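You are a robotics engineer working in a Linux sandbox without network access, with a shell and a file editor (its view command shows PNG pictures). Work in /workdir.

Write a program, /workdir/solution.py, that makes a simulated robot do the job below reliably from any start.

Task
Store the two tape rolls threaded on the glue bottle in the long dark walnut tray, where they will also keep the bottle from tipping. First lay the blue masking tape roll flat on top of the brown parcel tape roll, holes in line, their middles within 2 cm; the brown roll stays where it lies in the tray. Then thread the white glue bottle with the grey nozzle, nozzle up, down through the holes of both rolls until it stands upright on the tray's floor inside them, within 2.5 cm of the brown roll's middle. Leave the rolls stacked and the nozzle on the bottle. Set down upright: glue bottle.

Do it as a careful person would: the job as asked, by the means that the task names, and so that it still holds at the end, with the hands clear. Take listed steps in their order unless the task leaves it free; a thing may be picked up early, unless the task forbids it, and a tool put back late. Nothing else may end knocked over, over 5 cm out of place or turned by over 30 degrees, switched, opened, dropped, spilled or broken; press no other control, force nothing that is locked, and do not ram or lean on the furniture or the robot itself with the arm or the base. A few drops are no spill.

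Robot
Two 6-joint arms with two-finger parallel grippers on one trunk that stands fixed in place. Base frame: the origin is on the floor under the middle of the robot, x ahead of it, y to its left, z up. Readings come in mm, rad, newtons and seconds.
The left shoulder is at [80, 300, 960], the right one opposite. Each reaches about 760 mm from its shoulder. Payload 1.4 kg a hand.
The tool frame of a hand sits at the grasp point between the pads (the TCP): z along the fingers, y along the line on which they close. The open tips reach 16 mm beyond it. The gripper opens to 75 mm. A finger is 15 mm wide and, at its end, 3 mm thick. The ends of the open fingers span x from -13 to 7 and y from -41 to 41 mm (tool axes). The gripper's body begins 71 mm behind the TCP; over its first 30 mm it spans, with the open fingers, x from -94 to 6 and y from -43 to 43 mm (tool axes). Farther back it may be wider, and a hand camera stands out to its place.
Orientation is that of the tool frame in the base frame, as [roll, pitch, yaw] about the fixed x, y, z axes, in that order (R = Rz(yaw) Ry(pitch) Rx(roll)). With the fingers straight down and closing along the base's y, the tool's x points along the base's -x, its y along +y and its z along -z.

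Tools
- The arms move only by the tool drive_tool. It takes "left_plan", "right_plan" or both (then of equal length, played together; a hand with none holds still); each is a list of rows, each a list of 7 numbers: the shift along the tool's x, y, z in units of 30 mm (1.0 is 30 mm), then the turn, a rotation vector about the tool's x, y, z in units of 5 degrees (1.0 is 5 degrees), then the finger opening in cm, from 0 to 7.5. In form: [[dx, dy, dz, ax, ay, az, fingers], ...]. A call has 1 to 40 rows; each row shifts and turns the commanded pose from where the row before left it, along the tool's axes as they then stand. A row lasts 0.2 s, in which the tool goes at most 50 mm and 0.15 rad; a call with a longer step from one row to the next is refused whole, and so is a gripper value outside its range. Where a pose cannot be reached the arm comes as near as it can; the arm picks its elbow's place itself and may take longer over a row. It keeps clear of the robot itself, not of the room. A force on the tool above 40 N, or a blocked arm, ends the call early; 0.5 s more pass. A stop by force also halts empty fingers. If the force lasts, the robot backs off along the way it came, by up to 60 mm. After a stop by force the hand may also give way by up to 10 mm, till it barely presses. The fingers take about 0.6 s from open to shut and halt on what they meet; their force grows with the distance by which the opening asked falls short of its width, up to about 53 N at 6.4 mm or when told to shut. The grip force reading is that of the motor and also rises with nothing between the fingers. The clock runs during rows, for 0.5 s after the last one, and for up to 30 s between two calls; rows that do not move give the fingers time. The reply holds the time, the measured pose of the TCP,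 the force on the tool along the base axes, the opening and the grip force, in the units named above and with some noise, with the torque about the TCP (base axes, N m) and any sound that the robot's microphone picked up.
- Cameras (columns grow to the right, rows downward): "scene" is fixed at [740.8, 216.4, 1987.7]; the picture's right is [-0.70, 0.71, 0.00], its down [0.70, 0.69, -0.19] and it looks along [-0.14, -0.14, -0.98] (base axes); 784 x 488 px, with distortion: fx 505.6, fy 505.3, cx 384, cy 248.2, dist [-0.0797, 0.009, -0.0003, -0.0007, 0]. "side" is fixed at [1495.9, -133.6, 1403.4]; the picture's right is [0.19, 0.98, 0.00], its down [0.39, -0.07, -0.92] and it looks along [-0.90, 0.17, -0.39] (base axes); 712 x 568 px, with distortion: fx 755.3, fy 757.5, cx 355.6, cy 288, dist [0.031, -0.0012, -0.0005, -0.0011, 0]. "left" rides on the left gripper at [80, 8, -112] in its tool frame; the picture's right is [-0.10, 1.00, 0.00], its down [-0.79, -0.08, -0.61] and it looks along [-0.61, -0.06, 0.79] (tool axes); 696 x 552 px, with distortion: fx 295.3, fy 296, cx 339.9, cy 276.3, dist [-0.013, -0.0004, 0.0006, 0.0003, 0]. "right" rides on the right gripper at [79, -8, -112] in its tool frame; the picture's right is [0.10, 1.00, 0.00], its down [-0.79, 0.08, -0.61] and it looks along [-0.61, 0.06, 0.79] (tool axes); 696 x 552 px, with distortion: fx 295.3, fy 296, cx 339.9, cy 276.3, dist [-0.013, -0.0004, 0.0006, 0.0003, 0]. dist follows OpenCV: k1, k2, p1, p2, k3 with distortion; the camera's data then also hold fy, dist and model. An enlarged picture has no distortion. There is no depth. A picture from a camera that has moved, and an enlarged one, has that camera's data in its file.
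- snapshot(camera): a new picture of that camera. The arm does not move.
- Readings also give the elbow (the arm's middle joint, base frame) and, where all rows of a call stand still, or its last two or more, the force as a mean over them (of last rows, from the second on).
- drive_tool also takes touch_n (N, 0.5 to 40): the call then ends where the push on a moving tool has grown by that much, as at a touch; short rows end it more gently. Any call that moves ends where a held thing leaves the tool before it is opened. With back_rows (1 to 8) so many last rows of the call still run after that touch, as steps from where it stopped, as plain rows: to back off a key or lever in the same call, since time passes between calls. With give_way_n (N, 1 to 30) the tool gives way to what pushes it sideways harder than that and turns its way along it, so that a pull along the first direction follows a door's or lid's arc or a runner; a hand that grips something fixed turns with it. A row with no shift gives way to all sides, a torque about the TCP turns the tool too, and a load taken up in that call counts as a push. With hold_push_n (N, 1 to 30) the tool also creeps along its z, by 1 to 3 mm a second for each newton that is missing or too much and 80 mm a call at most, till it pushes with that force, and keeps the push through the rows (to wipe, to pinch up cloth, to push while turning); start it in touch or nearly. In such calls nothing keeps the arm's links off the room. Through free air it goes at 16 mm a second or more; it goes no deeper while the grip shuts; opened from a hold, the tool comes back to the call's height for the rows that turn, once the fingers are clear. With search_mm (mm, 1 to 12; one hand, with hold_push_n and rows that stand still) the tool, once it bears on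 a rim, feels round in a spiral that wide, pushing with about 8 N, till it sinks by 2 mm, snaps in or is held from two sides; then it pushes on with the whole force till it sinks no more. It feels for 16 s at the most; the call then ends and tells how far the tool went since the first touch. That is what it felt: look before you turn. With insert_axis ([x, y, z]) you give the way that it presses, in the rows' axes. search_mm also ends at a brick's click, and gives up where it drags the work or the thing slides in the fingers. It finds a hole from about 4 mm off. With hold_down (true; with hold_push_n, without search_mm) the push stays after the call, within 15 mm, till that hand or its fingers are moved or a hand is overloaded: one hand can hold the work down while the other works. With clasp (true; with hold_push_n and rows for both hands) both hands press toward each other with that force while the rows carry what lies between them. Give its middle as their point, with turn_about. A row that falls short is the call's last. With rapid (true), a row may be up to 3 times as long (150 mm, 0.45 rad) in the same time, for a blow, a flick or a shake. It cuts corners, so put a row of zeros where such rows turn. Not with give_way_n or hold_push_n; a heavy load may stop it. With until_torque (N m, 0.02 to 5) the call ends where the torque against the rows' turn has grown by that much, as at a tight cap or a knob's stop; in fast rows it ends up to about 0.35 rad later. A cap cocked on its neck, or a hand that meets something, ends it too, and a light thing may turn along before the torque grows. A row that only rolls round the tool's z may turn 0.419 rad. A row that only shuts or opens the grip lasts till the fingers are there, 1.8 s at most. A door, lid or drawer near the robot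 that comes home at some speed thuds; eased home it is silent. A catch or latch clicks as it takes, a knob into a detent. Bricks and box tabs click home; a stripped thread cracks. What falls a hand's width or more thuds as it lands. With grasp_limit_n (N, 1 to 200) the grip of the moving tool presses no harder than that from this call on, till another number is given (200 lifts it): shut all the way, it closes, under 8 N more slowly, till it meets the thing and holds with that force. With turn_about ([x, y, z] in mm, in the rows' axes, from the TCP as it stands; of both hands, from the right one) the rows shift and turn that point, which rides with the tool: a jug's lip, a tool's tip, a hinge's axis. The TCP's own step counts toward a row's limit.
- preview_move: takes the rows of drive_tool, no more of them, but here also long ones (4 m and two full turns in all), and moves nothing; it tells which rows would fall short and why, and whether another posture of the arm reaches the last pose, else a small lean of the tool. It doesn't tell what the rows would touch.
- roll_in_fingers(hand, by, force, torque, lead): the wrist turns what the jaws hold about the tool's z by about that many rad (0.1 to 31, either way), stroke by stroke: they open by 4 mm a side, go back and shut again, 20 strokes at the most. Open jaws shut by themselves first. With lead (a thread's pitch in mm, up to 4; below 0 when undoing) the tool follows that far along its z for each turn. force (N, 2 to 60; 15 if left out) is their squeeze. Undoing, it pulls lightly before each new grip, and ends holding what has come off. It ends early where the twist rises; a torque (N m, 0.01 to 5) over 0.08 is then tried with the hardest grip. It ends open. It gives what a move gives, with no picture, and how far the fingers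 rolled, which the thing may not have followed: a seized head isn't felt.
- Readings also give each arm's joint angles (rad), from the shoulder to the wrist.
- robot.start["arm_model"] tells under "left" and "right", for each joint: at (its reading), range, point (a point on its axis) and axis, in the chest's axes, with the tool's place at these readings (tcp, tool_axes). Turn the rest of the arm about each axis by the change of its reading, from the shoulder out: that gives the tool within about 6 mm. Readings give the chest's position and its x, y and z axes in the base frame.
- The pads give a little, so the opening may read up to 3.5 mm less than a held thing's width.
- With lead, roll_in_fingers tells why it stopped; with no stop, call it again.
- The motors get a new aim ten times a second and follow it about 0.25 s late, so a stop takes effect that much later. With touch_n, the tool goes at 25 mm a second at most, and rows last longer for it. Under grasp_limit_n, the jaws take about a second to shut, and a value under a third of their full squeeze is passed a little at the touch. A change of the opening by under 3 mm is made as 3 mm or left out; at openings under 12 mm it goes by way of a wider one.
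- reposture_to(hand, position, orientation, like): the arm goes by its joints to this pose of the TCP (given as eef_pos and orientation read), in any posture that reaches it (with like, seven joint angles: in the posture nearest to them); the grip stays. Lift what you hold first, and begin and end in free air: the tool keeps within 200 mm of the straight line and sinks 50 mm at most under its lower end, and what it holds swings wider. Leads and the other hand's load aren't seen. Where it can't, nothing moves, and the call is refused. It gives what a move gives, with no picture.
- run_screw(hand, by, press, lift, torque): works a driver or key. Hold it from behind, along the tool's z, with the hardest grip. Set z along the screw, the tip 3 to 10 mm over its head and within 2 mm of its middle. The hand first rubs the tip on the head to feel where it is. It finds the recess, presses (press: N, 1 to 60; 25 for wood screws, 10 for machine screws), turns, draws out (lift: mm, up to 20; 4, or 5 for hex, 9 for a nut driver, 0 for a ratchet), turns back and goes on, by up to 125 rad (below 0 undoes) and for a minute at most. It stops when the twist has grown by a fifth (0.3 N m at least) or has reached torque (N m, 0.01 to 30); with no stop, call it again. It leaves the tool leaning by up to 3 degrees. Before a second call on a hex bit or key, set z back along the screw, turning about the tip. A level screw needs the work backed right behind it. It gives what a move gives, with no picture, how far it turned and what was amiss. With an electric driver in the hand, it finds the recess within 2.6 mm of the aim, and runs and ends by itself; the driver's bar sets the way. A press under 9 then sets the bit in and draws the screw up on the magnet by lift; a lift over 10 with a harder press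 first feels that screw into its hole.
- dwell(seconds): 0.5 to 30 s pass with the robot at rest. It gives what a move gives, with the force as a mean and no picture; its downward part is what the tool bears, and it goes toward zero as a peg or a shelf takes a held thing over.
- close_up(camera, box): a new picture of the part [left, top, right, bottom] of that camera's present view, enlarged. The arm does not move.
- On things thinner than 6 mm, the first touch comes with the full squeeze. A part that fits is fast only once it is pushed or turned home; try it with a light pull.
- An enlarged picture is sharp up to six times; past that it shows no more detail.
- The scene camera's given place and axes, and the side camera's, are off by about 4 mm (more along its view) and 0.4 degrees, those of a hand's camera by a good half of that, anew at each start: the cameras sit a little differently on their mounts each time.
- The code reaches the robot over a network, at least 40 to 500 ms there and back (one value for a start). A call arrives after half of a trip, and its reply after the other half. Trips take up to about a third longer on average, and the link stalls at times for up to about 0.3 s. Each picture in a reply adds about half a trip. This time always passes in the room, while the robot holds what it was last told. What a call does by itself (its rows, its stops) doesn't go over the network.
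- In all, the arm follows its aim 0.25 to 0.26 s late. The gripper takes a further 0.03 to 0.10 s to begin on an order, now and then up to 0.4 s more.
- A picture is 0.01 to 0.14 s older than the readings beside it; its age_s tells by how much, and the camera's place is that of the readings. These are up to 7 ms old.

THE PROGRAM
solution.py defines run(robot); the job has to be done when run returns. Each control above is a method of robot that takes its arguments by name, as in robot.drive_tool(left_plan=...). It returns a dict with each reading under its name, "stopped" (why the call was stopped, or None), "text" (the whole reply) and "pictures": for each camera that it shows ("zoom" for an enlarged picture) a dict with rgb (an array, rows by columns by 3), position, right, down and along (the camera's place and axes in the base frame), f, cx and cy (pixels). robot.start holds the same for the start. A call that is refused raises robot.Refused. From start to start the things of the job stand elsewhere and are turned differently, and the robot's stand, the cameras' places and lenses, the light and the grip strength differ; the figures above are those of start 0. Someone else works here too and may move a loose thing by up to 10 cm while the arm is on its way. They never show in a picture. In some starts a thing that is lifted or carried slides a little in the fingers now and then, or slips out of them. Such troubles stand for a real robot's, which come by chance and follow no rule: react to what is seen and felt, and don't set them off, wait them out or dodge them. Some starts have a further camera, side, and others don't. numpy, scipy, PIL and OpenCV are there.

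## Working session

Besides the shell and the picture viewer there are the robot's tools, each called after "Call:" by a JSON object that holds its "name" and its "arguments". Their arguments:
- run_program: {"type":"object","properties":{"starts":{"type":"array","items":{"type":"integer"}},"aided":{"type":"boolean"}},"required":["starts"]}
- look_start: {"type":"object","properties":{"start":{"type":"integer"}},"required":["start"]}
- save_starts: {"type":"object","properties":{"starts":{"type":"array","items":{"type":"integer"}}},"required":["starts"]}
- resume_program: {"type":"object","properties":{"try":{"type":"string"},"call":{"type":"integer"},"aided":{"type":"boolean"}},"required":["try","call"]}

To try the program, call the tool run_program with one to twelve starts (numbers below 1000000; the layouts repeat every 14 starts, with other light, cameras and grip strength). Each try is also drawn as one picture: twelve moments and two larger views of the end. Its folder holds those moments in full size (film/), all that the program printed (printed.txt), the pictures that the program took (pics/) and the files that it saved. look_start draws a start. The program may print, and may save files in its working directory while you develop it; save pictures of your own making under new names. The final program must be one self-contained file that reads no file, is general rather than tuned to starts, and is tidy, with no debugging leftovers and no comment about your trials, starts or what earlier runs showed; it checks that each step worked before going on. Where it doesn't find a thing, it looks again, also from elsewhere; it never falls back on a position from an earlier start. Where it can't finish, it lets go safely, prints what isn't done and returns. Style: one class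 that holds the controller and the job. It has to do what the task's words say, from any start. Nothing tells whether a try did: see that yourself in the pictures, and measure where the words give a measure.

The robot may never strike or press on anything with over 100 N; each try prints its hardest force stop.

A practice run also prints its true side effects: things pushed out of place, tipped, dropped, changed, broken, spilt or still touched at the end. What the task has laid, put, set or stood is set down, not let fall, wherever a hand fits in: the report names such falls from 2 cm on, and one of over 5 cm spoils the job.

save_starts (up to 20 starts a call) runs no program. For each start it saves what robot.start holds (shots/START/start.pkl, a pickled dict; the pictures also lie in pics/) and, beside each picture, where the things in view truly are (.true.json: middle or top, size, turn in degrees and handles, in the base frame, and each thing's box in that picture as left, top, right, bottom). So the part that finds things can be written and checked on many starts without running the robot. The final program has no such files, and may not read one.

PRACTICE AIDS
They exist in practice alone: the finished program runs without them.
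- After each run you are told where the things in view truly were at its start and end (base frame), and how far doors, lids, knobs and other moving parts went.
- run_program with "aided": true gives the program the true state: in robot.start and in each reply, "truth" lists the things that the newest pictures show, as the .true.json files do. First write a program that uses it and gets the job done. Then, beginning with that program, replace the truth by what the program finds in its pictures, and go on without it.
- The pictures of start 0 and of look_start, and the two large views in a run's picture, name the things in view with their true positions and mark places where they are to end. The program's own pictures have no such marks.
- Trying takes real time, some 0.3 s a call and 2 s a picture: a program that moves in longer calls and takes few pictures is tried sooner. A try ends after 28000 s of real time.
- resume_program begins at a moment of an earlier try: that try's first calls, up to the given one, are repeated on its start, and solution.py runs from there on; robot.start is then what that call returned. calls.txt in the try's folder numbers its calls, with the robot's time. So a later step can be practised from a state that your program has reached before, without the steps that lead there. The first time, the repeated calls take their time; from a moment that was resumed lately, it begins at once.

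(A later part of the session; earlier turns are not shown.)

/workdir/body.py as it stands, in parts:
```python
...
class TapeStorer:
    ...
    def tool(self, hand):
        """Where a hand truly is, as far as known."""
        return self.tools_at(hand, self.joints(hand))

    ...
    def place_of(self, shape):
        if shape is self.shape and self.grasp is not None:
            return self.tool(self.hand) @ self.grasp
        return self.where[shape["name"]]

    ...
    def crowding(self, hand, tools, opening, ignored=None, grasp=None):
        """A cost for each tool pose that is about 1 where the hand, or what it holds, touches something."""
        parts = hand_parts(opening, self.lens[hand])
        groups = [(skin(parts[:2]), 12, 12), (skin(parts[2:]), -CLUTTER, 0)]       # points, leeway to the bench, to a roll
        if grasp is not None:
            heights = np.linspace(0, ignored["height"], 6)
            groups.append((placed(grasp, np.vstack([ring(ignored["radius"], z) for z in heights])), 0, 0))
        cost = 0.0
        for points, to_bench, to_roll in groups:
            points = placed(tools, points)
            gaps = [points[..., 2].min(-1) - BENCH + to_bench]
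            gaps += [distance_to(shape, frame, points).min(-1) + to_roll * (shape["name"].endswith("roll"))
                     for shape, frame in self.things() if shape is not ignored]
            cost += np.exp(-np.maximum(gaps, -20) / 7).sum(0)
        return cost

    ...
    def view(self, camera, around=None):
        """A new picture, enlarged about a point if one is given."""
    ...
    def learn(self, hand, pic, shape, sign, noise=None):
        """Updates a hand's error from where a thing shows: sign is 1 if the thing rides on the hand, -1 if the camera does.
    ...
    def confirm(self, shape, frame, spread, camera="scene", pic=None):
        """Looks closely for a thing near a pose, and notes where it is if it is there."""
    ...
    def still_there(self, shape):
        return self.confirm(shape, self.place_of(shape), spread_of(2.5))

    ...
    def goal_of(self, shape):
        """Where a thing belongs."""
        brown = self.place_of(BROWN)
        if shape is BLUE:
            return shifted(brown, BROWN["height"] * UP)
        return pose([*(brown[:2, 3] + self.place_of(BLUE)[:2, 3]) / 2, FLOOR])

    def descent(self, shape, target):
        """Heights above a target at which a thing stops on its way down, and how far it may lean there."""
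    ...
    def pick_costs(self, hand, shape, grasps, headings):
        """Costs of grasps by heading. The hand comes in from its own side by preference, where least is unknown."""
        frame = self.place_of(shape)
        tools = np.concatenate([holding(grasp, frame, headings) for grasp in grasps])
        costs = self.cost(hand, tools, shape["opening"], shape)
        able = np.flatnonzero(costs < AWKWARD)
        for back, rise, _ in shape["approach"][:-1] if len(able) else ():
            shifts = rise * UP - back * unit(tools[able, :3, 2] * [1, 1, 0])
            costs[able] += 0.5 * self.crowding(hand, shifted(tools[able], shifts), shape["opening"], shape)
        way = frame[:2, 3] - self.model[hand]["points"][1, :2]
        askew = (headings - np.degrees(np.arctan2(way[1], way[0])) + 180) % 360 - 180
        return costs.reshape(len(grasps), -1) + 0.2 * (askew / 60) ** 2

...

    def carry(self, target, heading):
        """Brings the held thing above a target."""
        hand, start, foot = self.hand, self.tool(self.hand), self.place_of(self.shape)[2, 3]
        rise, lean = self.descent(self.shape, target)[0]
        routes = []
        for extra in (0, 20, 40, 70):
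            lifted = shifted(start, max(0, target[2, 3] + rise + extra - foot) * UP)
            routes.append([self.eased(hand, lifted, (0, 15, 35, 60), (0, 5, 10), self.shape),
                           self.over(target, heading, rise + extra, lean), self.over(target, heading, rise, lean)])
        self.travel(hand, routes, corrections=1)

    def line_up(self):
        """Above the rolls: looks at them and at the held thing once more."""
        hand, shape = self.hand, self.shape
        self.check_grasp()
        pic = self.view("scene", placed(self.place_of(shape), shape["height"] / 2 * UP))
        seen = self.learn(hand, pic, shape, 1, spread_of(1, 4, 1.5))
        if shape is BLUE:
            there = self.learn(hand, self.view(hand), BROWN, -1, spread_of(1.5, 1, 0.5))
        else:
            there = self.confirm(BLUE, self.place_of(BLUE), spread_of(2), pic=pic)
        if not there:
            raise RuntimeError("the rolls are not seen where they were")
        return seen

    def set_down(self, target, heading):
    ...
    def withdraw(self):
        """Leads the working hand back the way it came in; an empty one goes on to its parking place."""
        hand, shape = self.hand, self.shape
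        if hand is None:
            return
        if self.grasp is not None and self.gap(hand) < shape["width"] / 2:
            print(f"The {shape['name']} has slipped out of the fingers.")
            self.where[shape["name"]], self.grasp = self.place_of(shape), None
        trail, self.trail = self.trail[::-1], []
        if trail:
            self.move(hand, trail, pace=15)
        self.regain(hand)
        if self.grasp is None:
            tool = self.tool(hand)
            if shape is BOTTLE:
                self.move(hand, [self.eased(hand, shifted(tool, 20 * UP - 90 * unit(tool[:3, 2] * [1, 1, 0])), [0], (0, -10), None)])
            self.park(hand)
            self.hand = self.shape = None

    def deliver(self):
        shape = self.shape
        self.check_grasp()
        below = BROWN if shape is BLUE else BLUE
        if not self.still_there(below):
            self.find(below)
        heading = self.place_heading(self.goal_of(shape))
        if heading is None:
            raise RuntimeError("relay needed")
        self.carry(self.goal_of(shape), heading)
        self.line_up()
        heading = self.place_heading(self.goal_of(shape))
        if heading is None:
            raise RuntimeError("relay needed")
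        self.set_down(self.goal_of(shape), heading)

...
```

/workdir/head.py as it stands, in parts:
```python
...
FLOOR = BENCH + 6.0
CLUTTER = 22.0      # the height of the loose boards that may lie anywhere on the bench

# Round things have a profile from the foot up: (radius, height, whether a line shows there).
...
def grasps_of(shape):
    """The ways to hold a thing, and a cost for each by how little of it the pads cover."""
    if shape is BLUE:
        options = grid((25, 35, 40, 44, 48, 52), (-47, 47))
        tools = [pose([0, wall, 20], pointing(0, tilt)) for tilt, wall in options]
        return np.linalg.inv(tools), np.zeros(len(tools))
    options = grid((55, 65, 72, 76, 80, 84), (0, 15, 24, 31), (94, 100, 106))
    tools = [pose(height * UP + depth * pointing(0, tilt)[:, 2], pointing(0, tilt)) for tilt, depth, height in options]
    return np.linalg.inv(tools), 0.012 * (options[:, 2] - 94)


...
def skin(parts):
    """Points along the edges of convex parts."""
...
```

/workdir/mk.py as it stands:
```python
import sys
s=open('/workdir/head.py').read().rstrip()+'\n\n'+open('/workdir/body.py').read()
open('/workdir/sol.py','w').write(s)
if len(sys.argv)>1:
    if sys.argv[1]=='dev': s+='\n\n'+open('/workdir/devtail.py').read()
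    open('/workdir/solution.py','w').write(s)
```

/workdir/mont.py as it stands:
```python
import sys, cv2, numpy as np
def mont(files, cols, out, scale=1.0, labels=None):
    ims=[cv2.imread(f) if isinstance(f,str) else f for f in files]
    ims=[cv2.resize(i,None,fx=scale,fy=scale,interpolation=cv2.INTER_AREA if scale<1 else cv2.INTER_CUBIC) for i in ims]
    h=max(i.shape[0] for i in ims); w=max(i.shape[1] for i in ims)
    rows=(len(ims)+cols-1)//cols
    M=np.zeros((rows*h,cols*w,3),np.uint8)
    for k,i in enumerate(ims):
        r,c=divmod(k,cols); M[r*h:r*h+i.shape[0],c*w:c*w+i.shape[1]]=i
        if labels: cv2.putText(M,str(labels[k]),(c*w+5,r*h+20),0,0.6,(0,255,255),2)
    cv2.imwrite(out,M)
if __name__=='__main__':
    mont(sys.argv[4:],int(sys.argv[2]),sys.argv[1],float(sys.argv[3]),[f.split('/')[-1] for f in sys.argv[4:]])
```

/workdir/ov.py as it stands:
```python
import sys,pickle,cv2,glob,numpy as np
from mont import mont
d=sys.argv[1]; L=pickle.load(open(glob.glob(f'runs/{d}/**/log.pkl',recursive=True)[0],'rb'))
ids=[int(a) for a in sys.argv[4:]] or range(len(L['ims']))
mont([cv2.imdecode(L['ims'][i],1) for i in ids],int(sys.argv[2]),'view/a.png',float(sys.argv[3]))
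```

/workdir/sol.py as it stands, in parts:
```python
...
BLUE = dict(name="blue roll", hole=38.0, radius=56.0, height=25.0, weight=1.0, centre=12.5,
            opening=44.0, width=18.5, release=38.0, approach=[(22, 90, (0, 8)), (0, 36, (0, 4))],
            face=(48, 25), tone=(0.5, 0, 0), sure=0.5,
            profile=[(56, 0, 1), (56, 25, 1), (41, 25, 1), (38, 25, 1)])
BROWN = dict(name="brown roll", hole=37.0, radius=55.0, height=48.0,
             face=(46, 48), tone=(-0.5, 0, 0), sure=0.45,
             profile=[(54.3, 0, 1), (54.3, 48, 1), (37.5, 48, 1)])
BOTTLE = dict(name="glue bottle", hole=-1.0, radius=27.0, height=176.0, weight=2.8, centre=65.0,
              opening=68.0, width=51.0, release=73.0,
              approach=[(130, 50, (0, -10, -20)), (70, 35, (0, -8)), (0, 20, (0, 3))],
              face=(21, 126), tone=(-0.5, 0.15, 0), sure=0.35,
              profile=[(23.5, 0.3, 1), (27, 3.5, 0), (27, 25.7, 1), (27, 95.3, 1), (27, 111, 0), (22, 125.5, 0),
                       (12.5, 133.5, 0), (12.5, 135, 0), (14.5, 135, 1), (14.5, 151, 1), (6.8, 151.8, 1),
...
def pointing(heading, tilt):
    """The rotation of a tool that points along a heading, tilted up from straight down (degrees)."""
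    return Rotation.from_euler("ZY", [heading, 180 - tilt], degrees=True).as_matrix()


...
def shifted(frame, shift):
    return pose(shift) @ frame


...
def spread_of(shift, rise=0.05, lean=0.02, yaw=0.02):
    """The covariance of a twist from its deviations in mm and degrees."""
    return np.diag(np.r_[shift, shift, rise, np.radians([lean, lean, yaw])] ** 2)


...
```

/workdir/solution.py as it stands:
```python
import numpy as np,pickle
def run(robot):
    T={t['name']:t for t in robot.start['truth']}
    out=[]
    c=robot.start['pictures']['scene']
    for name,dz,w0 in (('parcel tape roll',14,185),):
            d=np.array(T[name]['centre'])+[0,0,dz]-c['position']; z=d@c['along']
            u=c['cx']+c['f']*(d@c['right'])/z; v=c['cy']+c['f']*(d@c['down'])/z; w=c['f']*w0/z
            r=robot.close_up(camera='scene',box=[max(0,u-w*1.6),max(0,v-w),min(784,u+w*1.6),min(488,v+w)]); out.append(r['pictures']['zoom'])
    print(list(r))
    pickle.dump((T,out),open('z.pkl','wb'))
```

```bash
cd /workdir && python3 - <<'EOF'
s=open('/workdir/body.py').read()
s=s.replace("(skin(parts[2:]), -CLUTTER, 0)]","(skin(parts[2:]), -8, 0)]")
s=s.replace("+ 0.2 * (askew / 60) ** 2","+ 0.2 * (askew / 60) ** 2 + 0.001 * (np.linalg.norm(way) - 600)")
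open('/workdir/body.py','w').write(s)
h=open('/workdir/head.py').read()
h=h.replace("CLUTTER = 22.0      # the height of the loose boards that may lie anywhere on the bench\n","")
h=h.replace('''    """The ways to hold a thing, and a cost for each by how little of it the pads cover."""''','''    """The ways to hold a thing, and a cost for each: how little the pads cover, and how low the camera hangs."""''')
h=h.replace("0.012 * (options[:, 2] - 94)","0.012 * (options[:, 2] - 94) + 0.3 * np.exp((options[:, 0] - 80) / 4 + (106 - options[:, 2]) / 10)")
h=h.replace("(55, 65, 72, 76, 80, 84), (0, 15, 24, 31), (94, 100, 106)","(55, 62, 68, 72, 76, 80), (0, 10, 22), (94, 100, 106)")
open('/workdir/head.py','w').write(h)
EOF
python3 mk.py dev && python3 p1.py 0 1 2 4 7 10 12 13 | grep -v "\-47"
```

```text
0 left tilt 68 tcp [ -0.   0. 106.] h -4 strain 0.01 crowd 0.34 | place h -63 cost 0.12 strain 0.01 crowd 0.10 3.5s
1 right tilt 72 tcp [  0.   0. 106.] h 24 strain 0.00 crowd 0.07 | place h 62 cost 0.25 strain 0.05 crowd 0.18 3.4s
2 right tilt 72 tcp [  0.   0. 106.] h 64 strain 0.00 crowd 0.09 | place h 62 cost 0.25 strain 0.05 crowd 0.19 3.3s
4 left tilt 68 tcp [ -0.   0. 106.] h -4 strain 0.01 crowd 0.19 | place h -63 cost 0.12 strain 0.01 crowd 0.10 3.7s
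7 right tilt 80 tcp [ -0.   0. 106.] h 4 strain 0.21 crowd 0.10 | place h 70 cost 0.33 strain 0.04 crowd 0.27 0.9s
10 left tilt 76 tcp [  0.   0. 106.] h -8 strain 0.04 crowd 0.19 | place h -72 cost 0.12 strain 0.01 crowd 0.10 3.3s
12 left tilt 68 tcp [ -0.   0. 106.] h -60 strain 0.01 crowd 0.35 | place h -63 cost 0.12 strain 0.01 crowd 0.10 3.5s
13 right tilt 72 tcp [  0.   0. 106.] h 48 strain 0.00 crowd 0.10 | place h 62 cost 0.29 strain 0.05 crowd 0.22 2.2s
```

Call:
{"name": "run_program", "arguments": {"starts": [1], "aided": true}}

```text
start 1: the program ran to its end; ended at 116 s after 117 calls; force stops 0; side effects: glue bottle is still touched; picture: runs/007_start1/film.png
truly, at the start (base frame, mm): masking tape middle [556.0, 258.0, 872.0], turned 83.0 degrees; parcel tape roll middle [658.0, 32.0, 890.0], turned 0.0 degrees; glue bottle middle [642.0, -124.0, 934.0], turned 17.0 degrees; walnut tray middle [758.0, 32.0, 909.0], turned 0.0 degrees; fibreboard offcut middle [561.0, -300.0, 884.0], turned 66.0 degrees; thin lath middle [564.0, -422.0, 866.0], turned 5.0 degrees; short plank middle [602.0, -238.0, 871.0], turned 0.0 degrees; spruce slat middle [602.0, -470.0, 865.0], turned 13.0 degrees; stained rail middle [652.0, -378.0, 871.0], turned 0.0 degrees; inner runner rail middle [645.0, -420.0, 892.0], slid to 0.0 (shut 0.0, open 140.0); drawer runner middle [646.0, -420.0, 891.0], turned -21.0 degrees; glue nozzle cap middle [642.0, -124.0, 1016.0], turned 17.0 degrees; tapered strip middle [608.0, -530.0, 869.0], turned 6.0 degrees; squat block middle [735.0, -450.0, 873.0], turned 90.0 degrees; pine block middle [810.0, -473.0, 883.0], turned 0.0 degrees
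truly, at the end (base frame, mm): masking tape middle [661.0, 30.0, 926.0], turned 46.0 degrees; parcel tape roll middle [658.0, 32.0, 890.0], turned 0.0 degrees; glue bottle middle [653.0, 20.0, 1047.0], turned 53.0 degrees; walnut tray middle [758.0, 32.0, 909.0], turned 0.0 degrees; glue nozzle cap middle [646.0, 9.0, 1128.0], turned 53.0 degrees; short plank middle [602.0, -238.0, 871.0], turned 0.0 degrees; fibreboard offcut middle [561.0, -300.0, 884.0], turned 66.0 degrees; grey primed box middle [920.0, 275.0, 940.0], turned 0.0 degrees; poplar block middle [980.0, -123.0, 874.0], turned 0.0 degrees; black strip middle [1032.0, 80.0, 926.0], turned 90.0 degrees; chunky block middle [875.0, -285.0, 878.0], turned 0.0 degrees; spare aluminium rail middle [1035.0, 68.0, 890.0], turned 0.0 degrees; stained rail middle [652.0, -378.0, 871.0], turned 0.0 degrees
truly, parts that move: inner runner rail slides from 0 (shut) to 140 (open) mm: 0 at the start, 0 to 0 on the way, 0 at the end
Backing out: the rolls are not seen where they were.
CRASH Traceback (most recent call last):
LookupError: the blue roll was not found cpu 39
```

```bash
cd /workdir && ls runs/007_start1 && cat runs/007_start1/out.txt | cut -c1-200 | head -150
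```

```text
calls.txt
film
film.png
log.pkl
out.txt
pics
printed.txt
solution.py
survey c0 t0 []
find c0 t0 ['brown roll']
    fit000 scene  brown roll  score 0.87 tw [ 1.2 -2.4 -0. ] [0. 0. 0.] at [663.7  27.6 866. ] vs truth [ 5.7 -4.4 -0. ] tilt 0.0/0
find_tray c2 t0 []
    fit001 scene  tray        score 0.73 tw [ 0.3 -1.2 -0. ] [-0. -0.  0.] at [764.   27.5 860. ] 
    fit002 scene  tray        score 0.78 tw [ 0.1  0.3 -1.1] [-0.3 -0.1 -0.1] at [764.1  27.8 858.9] 
    fit003 scene  tray        score 0.59 tw [-0.1  3.9  1.1] [-0.1  0.  -0.4] at [763.9  31.3 861.1] 
find c4 t0 ['blue roll']
    fit004 scene  blue roll   score 0.94 tw [-0.6  0.6 -0. ] [-0. -0.  0.] at [561.9 253.1 860. ] vs truth [ 5.9 -4.9  0.5] tilt 0.0/0
find c6 t0 ['glue bottle']
    fit005 scene  glue bottle score 0.80 tw [0.1 0.3 0. ] [-0. -0. -0.] at [ 647.6 -127.2  860. ] vs truth [ 5.6 -3.2  0. ] tilt 0.0/0
pick c8 t0 ['blue roll']
  plan left tilt 40 tcp [ 0. 47. 20.] heading -4.0
  c9 t12 move left [543.2 301.5 970. ] h-4 tilt40 calls 1 off [-0.8  1.1 -0.8] rot [ 0.   0.2 -0.1] F [ 2.4 -0.7  0.7] gap 44.0
    fit006 scene  blue roll   score 0.93 tw [ 0. -0. -0.] [-0. -0.  0.] at [561.9 253.  860. ] vs truth [ 5.9 -5.   0.5] tilt 0.0/0
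    fit007 left   blue roll   score 0.95 tw [-5.1  5.2 -1.1] [-0.2 -0.1  0.2] at [556.8 258.3 858.9] vs truth [ 0.8  0.3 -0.6] tilt 0.2/0
    learn True hand error [ 5.4 -5.4  1.3] [ 0.2  0.1 -0.2]
    fit008 left   tray        score 0.79 tw [-0.  -0.4 -0.3] [ 0.2  0.1 -0.1] at [764.   27.  859.7] 
    fit009 left   tray        score 0.31 tw [ 0.   0.8 -2. ] [-0.  -0.1 -0.3] at [764.   28.2 858. ] 
  plan left tilt 48 tcp [  0. -47.  20.] heading -8.0
  c13 t15 move left [533.5 209.6 970. ] h-8 tilt48 calls 1 off [-2.2  0.1  1.4] rot [-0.1 -0.1 -0.2] F [ 6.4 -0.6  1.1] gap 44.0
    fit010 left   blue roll   score 0.93 tw [ 1.1 -1.4  0.3] [ 0.1 -0.  -0.8] at [563.  251.7 860.3] vs truth [ 7.  -6.3  0.8] tilt 0.1/0
    learn True hand error [ 5.  -4.2  1.1] [0.1 0.1 0.7]
  c17 t19 move left [555.3 206.6 916. ] h-8 tilt48 calls 3 off [ 1.9 -0.2  2.8] rot [-0.2 -0.9 -0.2] F [ 3.4 -1.2 -1.2] gap 44.0
    fit011 left   blue roll   score 0.91 tw [-0.1  0.4  0.6] [ 0.1 -0.  -0.1] at [561.7 253.5 860.6] vs truth [ 5.7 -4.5  1.1] tilt 0.1/0
    learn True hand error [ 5.3 -4.6  0.6] [-0.   0.1  0.7]
  c19 t21 move left [555.3 206.6 880. ] h-8 tilt48 calls 1 off [-0.   0.  -0.5] rot [-0.1 -0.1 -0. ] F [-0.6  0.2  2.2] gap 44.0
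    fit012 left   blue roll   score 0.81 tw [-0.4  0.2 -0.7] [0.  0.1 0. ] at [561.4 253.3 859.3] vs truth [ 5.5 -4.7 -0.2] tilt 0.2/0
    learn True hand error [ 5.8 -4.8  1.3] [-0.  -0.   0.7]
  c21 fingers 0 -> 19.5 force 57.2
    fit013 left   blue roll   score 0.80 tw [ 1.1 -2.5 -0.1] [0.1 0.2 0. ] at [563.  250.6 859.9] vs truth [ 6.  -5.5 -0.6] tilt 0.2/0
  c23 t25 move left [555.6 205.9 915.2] h-8 tilt48 calls 1 off [0.6 0.9 2.5] rot [-0.1 -0.2  0.1] F [ 6.5 -2.1 -2.2] gap 19.5
deliver c23 t25 []
    fit014 left   blue roll   score 0.79 tw [ 0.1 -1.3 -0. ] [0.1 0.  0. ] at [563.7 250.2 897.4] vs truth [ 6.7 -5.9  0.9] tilt 0.1/0
    fit015 scene  brown roll  score 0.86 tw [ 0.1 -0.  -0. ] [0. 0. 0.] at [663.7  27.6 866. ] vs truth [ 5.7 -4.4 -0. ] tilt 0.0/0
carry c25 t25 []
  c27 t30 move left [631.1  -2.  966.1] h-43 tilt54 calls 2 off [-0.   0.3  1.2] rot [0.  0.1 0.1] F [-8.5  3.  -4.4] gap 19.5
line_up c27 t30 []
    fit016 left   blue roll   score 0.82 tw [0.7 0.8 0.5] [0.1 0.  0. ] at [664.3  28.7 947.6] vs truth [ 6.5 -6.5  3. ] tilt 5.2/5
    fit017 scene  blue roll   score 0.95 tw [-1.1  3.3 -2.1] [-0.1  0.5  0.4] at [663.2  32.1 945.4] vs truth [ 5.5 -3.1 -0.1] tilt 4.9/5
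    learn True hand error [ 4.9 -2.3 -0.7] [0.4 0.6 1.1]
    fit018 left   brown roll  score 0.69 tw [-0.5  0.1  0.6] [0.  0.3 0.1] at [663.2  27.7 866.6] vs truth [ 5.3 -4.3  0.6] tilt 0.3/0
    learn True hand error [ 5.1 -2.3 -1.2] [0.4 0.5 1.1]
set_down c30 t30 []
  c32 t34 move left [630.5  -2.8 965.7] h-43 tilt54 calls 2 off [-0.1  0.9 -2. ] rot [-0.   0.2  0. ] F [ 5.9 -1.5 -2.2] gap 19.5
  c36 t38 move left [631.5  -3.7 943.9] h-43 tilt50 calls 4 off [0.6 0.2 3. ] rot [-0.1 -0.2  0.1] F [-5.2  2.8 -2.5] gap 19.5
    fit019 left   blue roll   score 0.84 tw [ 0.2  0.2 -0.1] [-0.1 -0.1 -0. ] at [664.5  28.  927. ] vs truth [ 5.2 -3.7  0.5] tilt 1.7/2
  c40 t41 move left [631.3  -4.  944. ] h-43 tilt50 calls 3 off [-0.1 -0.1 -0.5] rot [ 0.   0.2 -0. ] F [13.2 -6.6  1.4] gap 19.5
  c41 t43 move left [631.7  -4.3 929. ] h-43 tilt48 calls 1 off [ 2.2 -0.6  4.8] rot [-0.2 -0.9  0. ] F [0.  0.9 3.4] gap 19.5
release c41 t43 []
  c42 t44 move left [633.8  -4.8 933.8] h-43 tilt49 calls 1 off [0.2 0.3 0.7] rot [-0.  0. -0.] F [-11.1   4.8  -2.1] gap 19.5
  c43 fingers 38.0 -> 38.5 force 0.0
withdraw c43 t46 []
  c44 t48 move left [630.5  -2.8 965.7] h-43 tilt54 calls 1 off [ 0.7 -0.8  0.3] rot [-0.2 -0.4  0.1] F [ 9.3 -5.5  2.7] gap 38.5
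regain c44 t48 []
park c44 t48 []
  c45 t53 move left [340.  299.8 950. ] h-0 tilt15 calls 1 off [0.9 0.7 0.9] rot [ 0.  -0.6  0.1] F [ 5.5 -0.1  1. ] gap 38.5
survey c45 t53 []
    fit020 scene  blue roll   score 0.95 tw [ 2.9 -0.7 -0. ] [-0.  0.  0.] at [666.6  26.9 914. ] vs truth [ 5.6 -3.1  0.5] tilt 0.0/0
    fit021 scene  glue bottle score 0.79 tw [0.  0.1 0. ] [-0. -0.  0.] at [ 647.6 -127.1  860. ] vs truth [ 5.6 -3.1  0. ] tilt 0.0/0
pick c47 t53 ['glue bottle']
  plan right tilt 72 tcp [  0.   0. 106.] heading 24.0
  c48 t61 move right [ 528.8 -180.  1016. ] h24 tilt72 calls 1 off [-0.7  1.1 -0.8] rot [-0.1  0.  -0. ] F [3.8 0.2 1. ] gap 68.0
    fit022 scene  glue bottle score 0.79 tw [-0.  0.  0.] [-0. -0. -0.] at [ 647.6 -127.1  860. ] vs truth [ 5.6 -3.1  0. ] tilt 0.0/0
    fit023 right  glue bottle score 0.59 tw [ -5.9  -1.9 -13.2] [-0.8  1.6  0.1] at [ 641.7 -129.1  846.8] vs truth [  1.7  -4.1 -13.2] tilt 1.8/0
    learn True hand error [ 1.5 -0.   9.2] [ 0.8 -1.6 -0.1]
    fit024 right  tray        score 0.62 tw [ 0.1 -0.   0. ] [0.  0.  0.1] at [764.1  27.4 860. ] 
    fit025 right  tray        score 0.16 tw [-0.3  0.1  0.6] [-0.  -0.1  0. ] at [763.7  27.6 860.6] 
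  plan right tilt 72 tcp [  0.   0. 106.] heading 24.0
  c52 t65 move right [ 528.8 -180.  1016. ] h24 tilt72 calls 1 off [ 1.8 -1.  -2.1] rot [-0.  -0.1  0. ] F [-4.7 -0.5 -1.5] gap 68.0
    fit026 right  glue bottle score 0.60 tw [ 0.8 -2.  -0.7] [-0.1  0.  -0. ] at [ 648.4 -129.1  859.3] vs truth [ 6.4 -5.  -0.7] tilt 0.1/0
    learn True hand error [0.8 1.8 9.7] [ 0.8 -1.6 -0.1]
  c55 t68 move right [ 583.7 -155.6 1001. ] h24 tilt72 calls 2 off [ 0.3 -0.6 -1.4] rot [-0.2  0.2 -0.4] F [ 4.7  0.5 -0.2] gap 68.0
    fit027 right  glue bottle score 0.57 tw [0.1 1.3 1.1] [ 0.1 -0.  -0.6] at [ 647.7 -125.8  861. ] vs truth [ 5.7 -1.9  1. ] tilt 0.1/0
    learn True hand error [1.1 0.2 8.8] [ 0.9 -1.6  0.5]
  c57 t70 move right [ 647.6 -127.1  986. ] h24 tilt72 calls 1 off [-1.3 -0.7  0.3] rot [-0.1 -0.  -0. ] F [-5.6 -2.2  0. ] gap 68.0
    fit028 right  glue bottle score 0.64 tw [ 0.5 -0.3 -0.8] [-0.   0.1  0.3] at [ 648.1 -127.4  859.2] vs truth [ 6.3 -3.4 -0.8] tilt 0.1/0
    learn True hand error [0.3 0.6 9.7] [ 0.9 -1.7  0.2]
  c60 t73 move right [ 647.6 -127.1  966. ] h24 tilt72 calls 2 off [-0.7  1.   0.9] rot [-0.   0.2  0.3] F [0.5 0.6 0.8] gap 68.0
    fit029 right  glue bottle score 0.58 tw [ 1.  -0.7  0.4] [ 0.  -0.  -0.1] at [ 648.6 -127.8  860.4] vs truth [ 6.6 -3.8  0.4] tilt 0.0/0
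    learn True hand error [-0.6  1.3  9.2] [ 0.9 -1.6  0.3]
  c62 fingers 0 -> 53.0 force 57.3
    fit030 right  glue bottle score 0.55 tw [-0.1 -0.2  0.2] [ 0.4  0.6 -0. ] at [ 647.5 -127.3  860.2] vs truth [ 5.3 -1.8  0.2] tilt 0.7/0
  c64 t77 move right [ 646.2 -125.3 1001.4] h24 tilt72 calls 1 off [ 2.1 -0.3  6.7] rot [ 0.2 -0.9 -0. ] F [ 2.8  0.7 -4.6] gap 53.0
deliver c64 t77 []
    fit031 right  glue bottle score 0.58 tw [-0.  -0.  -0.3] [-0.1 -0.  -0. ] at [ 651.3 -127.2  901.6] vs truth [ 5.9 -2.9  1.6] tilt 0.6/1
    fit032 scene  blue roll   score 0.95 tw [-0.1 -0.1 -0. ] [-0.  0.  0.] at [666.5  26.8 914. ] vs truth [ 5.5 -3.2  0.5] tilt 0.0/0
carry c66 t77 []
  c68 t83 move right [ 653.2   13.5 1079.9] h60 tilt81 calls 2 off [0.1 0.1 3.2] rot [ 0.  -0.7 -0.1] F [-6.  -2.4 -3.1] gap 53.0
line_up c68 t83 []
    fit033 right  glue bottle score 0.63 tw [-0.2 -0.2 -0.4] [-0. -0. -0.] at [666.3  27.1 978. ] vs truth [ 6.6 -1.9  2. ] tilt 9.4/9
    fit034 scene  glue bottle score 0.74 tw [-1.3 -1.1 -2.5] [ 0.1 -0.1  0.1] at [665.   26.1 975.5] vs truth [ 5.3 -3.  -0.5] tilt 9.5/9
    learn True hand error [-3.4 -0.1  7.4] [ 0.8 -1.2  0.4]
    fit035 scene  blue roll   score 0.00 tw [0. 0. 0.] [0. 0. 0.] at [666.5  26.8 914. ] vs truth [ 5.5 -3.2  0.5] tilt 0.0/0
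Backing out: the rolls are not seen where they were.
withdraw c70 t83 []
regain c70 t83 []
deliver c70 t83 []
    fit036 right  glue bottle score 0.64 tw [-0.1 -0.1 -0.1] [-0.  0.  0.] at [665.   26.1 976.4] vs truth [ 5.7 -2.8  0.5] tilt 9.1/9
    fit037 scene  blue roll   score 0.00 tw [0. 0. 0.] [0. 0. 0.] at [666.5  26.8 914. ] vs truth [ 5.5 -3.2  0.5] tilt 0.0/0
find c72 t83 ['blue roll']
    fit038 scene  blue roll   score 0.26 tw [-2.2 -0.9 -0. ] [ 0. -0.  0.] at [682.8  56.6 860. ] vs truth [ 21.8  26.6 -53.5] tilt 0.0/0
    fit039 scene  blue roll   score 0.00 tw [0. 0. 0.] [0. 0. 0.] at [ 422.5 -147.5  860. ] vs truth [-238.5 -177.5  -53.5] tilt 0.0/0
    fit040 scene  blue roll   score 0.07 tw [1.7 6.  0. ] [-0.  0. -0.] at [404.2  28.5 860. ] vs truth [-256.8   -1.5  -53.5] tilt 0.0/0
    fit041 scene  blue roll   score 0.00 tw [0. 0. 0.] [0. 0. 0.] at [ 505.  -117.5  860. ] vs truth [-156.  -147.5  -53.5] tilt 0.0/0
    fit042 scene  blue roll   score 0.11 tw [ 2.  -3.3 -0. ] [ 0.  0. -0.] at [624.5 -70.8 860. ] vs truth [ -36.5 -100.8  -53.5] tilt 0.0/0
    fit043 scene  blue roll   score 0.11 tw [-0.9  0.1  0. ] [-0. -0. -0.] at [404.1 -39.9 860. ] vs truth [-256.9  -69.9  -53.5] tilt 0.0/0
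park c79 t83 []
  c80 t89 move left [340.  299.8 950. ] h-0 tilt15 calls 1 off [ 1.3 -0.1 -2.4] rot [-0.  -0.1 -0.1] F [1.1 1.9 1.4] gap 38.5
    fit044 scene  blue roll   score 0.27 tw [-2.3 -0.4 -0. ] [-0. -0.  0.] at [682.7  57.1 860. ] vs truth [ 21.7  27.1 -53.5] tilt 0.0/0
    fit045 scene  blue roll   score 0.00 tw [0. 0. 0.] [0. 0. 0.] at [ 422.5 -147.5  860. ] vs truth [-238.5 -177.5  -53.5] tilt 0.0/0
    fit046 scene  blue roll   score 0.11 tw [-0.8  0.4  0. ] [-0. -0. -0.] at [404.2 -39.6 860. ] vs truth [-256.8  -69.6  -53.5] tilt 0.0/0
    fit047 scene  blue roll   score 0.07 tw [1.9 5.8 0. ] [-0.  0. -0.] at [404.4  28.3 860. ] vs truth [-256.6   -1.7  -53.5] tilt 0.0/0
    fit048 scene  blue roll   score 0.00 tw [0. 0. 0.] [0. 0. 0.] at [ 505.  -117.5  860. ] vs truth [-156.  -147.5  -53.5] tilt 0.0/0
    fit049 scene  blue roll   score 0.00 tw [0. 0. 0.] [0. 0. 0.] at [620.  -67.5 860. ] vs truth [-41.  -97.5 -53.5] tilt 0.0/0
park c87 t89 []
  c88 t96 move left [275.  169.8 950. ] h-26 tilt15 calls 1 off [2.2 0.7 1.1] rot [-0.3 -0.7 -0.2] F [ 2.5 -0.6  1.1] gap 38.5
    fit050 scene  blue roll   score 0.33 tw [-2.2 -1.9 -0. ] [ 0. -0.  0.] at [682.8  58.1 860. ] vs truth [ 21.8  28.1 -53.5] tilt 0.0/0
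    fit051 scene  blue roll   score 0.00 tw [0. 0. 0.] [0. 0. 0.] at [ 422.5 -147.5  860. ] vs truth [-238.5 -177.5  -53.5] tilt 0.0/0
    fit052 scene  blue roll   score 0.00 tw [0. 0. 0.] [0. 0. 0.] at [620. -65. 860.] vs truth [-41.  -95.  -53.5] tilt 0.0/0
    fit053 scene  blue roll   score 0.07 tw [-0.1 -7.  -0. ] [ 0. -0. -0.] at [404.9  -2.  860. ] vs truth [-256.1  -32.   -53.5] tilt 0.0/0
    fit054 scene  blue roll   score 0.00 tw [0. 0. 0.] [0. 0. 0.] at [ 505.  -117.5  860. ] vs truth [-156.  -147.5  -53.5] tilt 0.0/0
    fit055 scene  blue roll   score 0.17 tw [-6.1 -1.2 -0. ] [-0. -0. -0.] at [798.9 363.8 860. ] vs truth [137.9 333.8 -53.5] tilt 0.0/0
    fit056 scene  blue roll   score 0.13 tw [ 35.6 -19.8  -0. ] [ 0.  0. -0.] at [560.6  67.7 860. ] vs truth [-100.4   37.7  -53.5] tilt 0.0/0
    fit057 side   blue roll   score 0.00 tw [0. 0. 0.] [0. 0. 0.] at [525.   87.5 860. ] vs truth [-136.    57.5  -53.5] tilt 0.0/0
    fit058 scene  blue roll   score 0.10 tw [-11.9 -20.3  -0. ] [ 0. -0. -0.] at [423.1  62.2 860. ] vs truth [-237.9   32.2  -53.5] tilt 0.0/0
    fit059 side   blue roll   score 0.00 tw [0. 0. 0.] [0. 0. 0.] at [435.   82.5 860. ] vs truth [-226.    52.5  -53.5] tilt 0.0/0
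    fit060 scene  blue roll   score 0.16 tw [-27.9  28.2   0. ] [-0. -0. -0.] at [574.6  53.2 860. ] vs truth [-86.4  23.2 -53.5] tilt 0.0/0
    fit061 side   blue roll   score 0.00 tw [0. 0. 0.] [0. 0. 0.] at [602.5  25.  860. ] vs truth [-58.5  -5.  -53.5] tilt 0.0/0
    fit062 scene  blue roll   score 0.15 tw [-13.8  21.1   0. ] [-0. -0. -0.] at [873.7 161.1 860. ] vs truth [212.7 131.1 -53.5] tilt 0.0/0
    fit063 side   blue roll   score 0.17 tw [ 0.2 -6.2 -0. ] [ 0.  0. -0.] at [887.7 133.8 860. ] vs truth [226.7 103.8 -53.5] tilt 0.0/0
    fit064 scene  blue roll   score 0.00 tw [0. 0. 0.] [0. 0. 0.] at [ 480. -115.  860.] vs truth [-181.  -145.   -53.5] tilt 0.0/0
    fit065 side   blue roll   score 0.15 tw [-1.1 -3.4  0. ] [-0. -0. -0.] at [ 478.9 -118.4  860. ] vs truth [-182.1 -148.4  -53.5] tilt 0.0/0
    fit066 scene  blue roll   score 0.00 tw [0. 0. 0.] [0. 0. 0.] at [ 607.5 -367.5  860. ] vs truth [ -53.5 -397.5  -53.5] tilt 0.0/0
    fit067 side   blue roll   score 0.25 tw [ 0.4 -0.9 -0. ] [-0. -0.  0.] at [ 607.9 -368.4  860. ] vs truth [ -53.1 -398.4  -53.5] tilt 0.0/0
  c109 t108 move left [ 450.   254.8 1060. ] h-0 tilt40 calls 1 off [0.1 0.8 1.2] rot [ 0.3 -0.2 -0. ] F [-3.2  0.4 -2.1] gap 38.5
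    fit068 scene  blue roll   score 0.21 tw [-8. 37.  0.] [-0. -0. -0.] at [694.5  44.5 860. ] vs truth [ 33.5  14.5 -53.5] tilt 0.0/0
    fit069 left   blue roll   score 0.00 tw [0. 0. 0.] [0. 0. 0.] at [702.5   7.5 860. ] vs truth [ 41.5 -22.5 -53.5] tilt 0.0/0
    fit070 scene  blue roll   score 0.02 tw [-13.4  42.    0. ] [-0. -0.  0.] at [746.6  -5.5 860. ] vs truth [ 85.6 -35.5 -53.5] tilt 0.0/0
    fit071 left   blue roll   score 0.00 tw [0. 0. 0.] [0. 0. 0.] at [760.  -47.5 860. ] vs truth [ 99.  -77.5 -53.5] tilt 0.0/0
    fit072 scene  blue roll   score 0.08 tw [18.9  8.3  0. ] [-0.  0.  0.] at [ 803.9 -294.2  860. ] vs truth [ 142.9 -324.2  -53.5] tilt 0.0/0
    fit073 left   blue roll   score 0.48 tw [-0.6  0.4 -0. ] [-0. -0. -0.] at [ 784.4 -302.1  860. ] vs truth [ 123.4 -332.1  -53.5] tilt 0.0/0
    fit074 scene  blue roll   score 0.14 tw [ 28.8 -15.6   0. ] [0. 0. 0.] at [ 871.3 -373.1  860. ] vs truth [ 210.3 -403.1  -53.5] tilt 0.0/0
    fit075 left   blue roll   score 0.44 tw [-1.7 -2.4  0. ] [ 0. -0.  0.] at [ 840.8 -359.9  860. ] vs truth [ 179.8 -389.9  -53.5] tilt 0.0/0
    fit076 scene  blue roll   score 0.07 tw [-8.1 20.3 -0. ] [-0. -0.  0.] at [ 804.4 -112.2  860. ] vs truth [ 143.4 -142.2  -53.5] tilt 0.0/0
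    fit077 left   blue roll   score 0.00 tw [0. 0. 0.] [0. 0. 0.] at [ 812.5 -132.5  860. ] vs truth [ 151.5 -162.5  -53.5] tilt 0.0/0
    fit078 scene  blue roll   score 0.07 tw [ 15.7 -10.2   0. ] [0. 0. 0.] at [ 713.2 -237.7  860. ] vs truth [  52.2 -267.7  -53.5] tilt 0.0/0
    fit079 left   blue roll   score 0.00 tw [0. 0. 0.] [0. 0. 0.] at [ 697.5 -227.5  860. ] vs truth [  36.5 -257.5  -53.5] tilt 0.0/0
park c116 t108 []
  c117 t116 move left [340.  299.8 950. ] h-0 tilt15 calls 1 off [ 1.6 -0.4  1.3] rot [ 0.1 -0.5 -0.3] F [-1.5 -1.4 -0.6] gap 38.5
```

View /workdir/runs/007_start1/film.png

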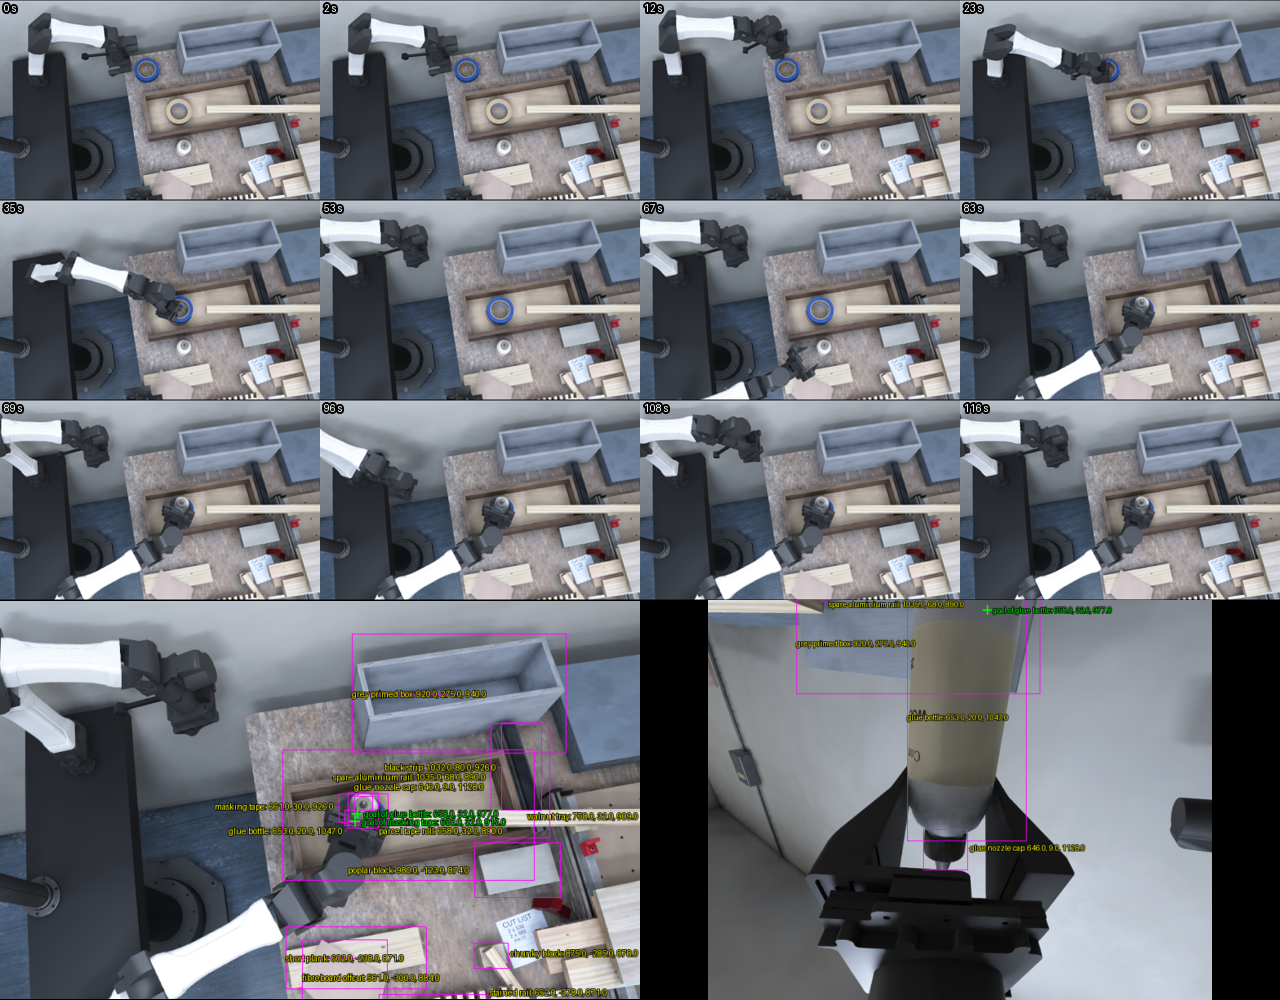

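```bash
cd /workdir && python3 ov.py 007_start1 3 0.7 16 17 18 33 34 35
```

```text
(no output)
```

View /workdir/view/a.png

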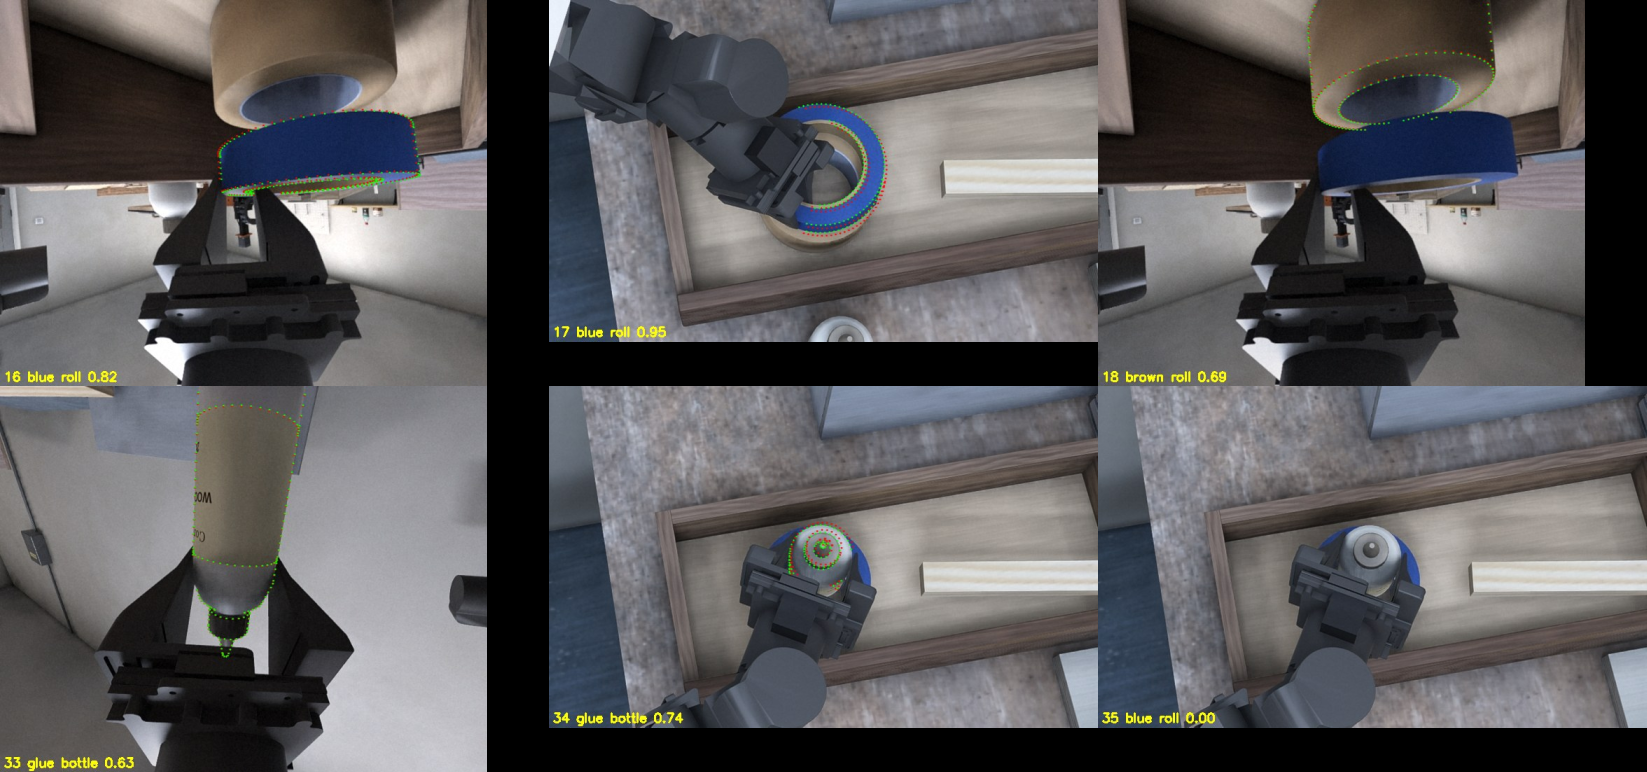

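```bash
cd /workdir && python3 - <<'EOF'
s=open('/workdir/body.py').read()
s=s.replace('''    def carry(self, target, heading):
        """Brings the held thing above a target."""
        hand, start, foot = self.hand, self.tool(self.hand), self.place_of(self.shape)[2, 3]
        rise, lean = self.descent(self.shape, target)[0]
''','''    def carry(self, target, heading, short=0.0):
        """Brings the held thing above a target, or to some distance short of there."""
        hand, start, foot = self.hand, self.tool(self.hand), self.place_of(self.shape)[2, 3]
        rise, lean = self.descent(self.shape, target)[0]
        target = shifted(target, -short * pointing(heading, 90)[:, 2])
''')
s=s.replace('''        seen = self.learn(hand, pic, shape, 1, spread_of(1, 4, 1.5))
        if shape is BLUE:
            there = self.learn(hand, self.view(hand), BROWN, -1, spread_of(1.5, 1, 0.5))
        else:
            there = self.confirm(BLUE, self.place_of(BLUE), spread_of(2), pic=pic)
        if not there:
            raise RuntimeError("the rolls are not seen where they were")
        return seen
''','''        self.learn(hand, pic, shape, 1, spread_of(1, 4, 1.5))
        if shape is BLUE and not self.learn(hand, self.view(hand), BROWN, -1, spread_of(1.5, 1, 0.5)):
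            raise RuntimeError("the brown roll is not seen where it was")
''')
s=s.replace('''        self.carry(self.goal_of(shape), heading)
        self.line_up()
''','''        if shape is BOTTLE:
            self.carry(self.goal_of(shape), heading, 65)
            if not self.still_there(below):
                raise RuntimeError("the rolls are not seen where they were")
        self.carry(self.goal_of(shape), heading)
        self.line_up()
''')
open('/workdir/body.py','w').write(s)
EOF
python3 mk.py dev
```

```text
(no output)
```

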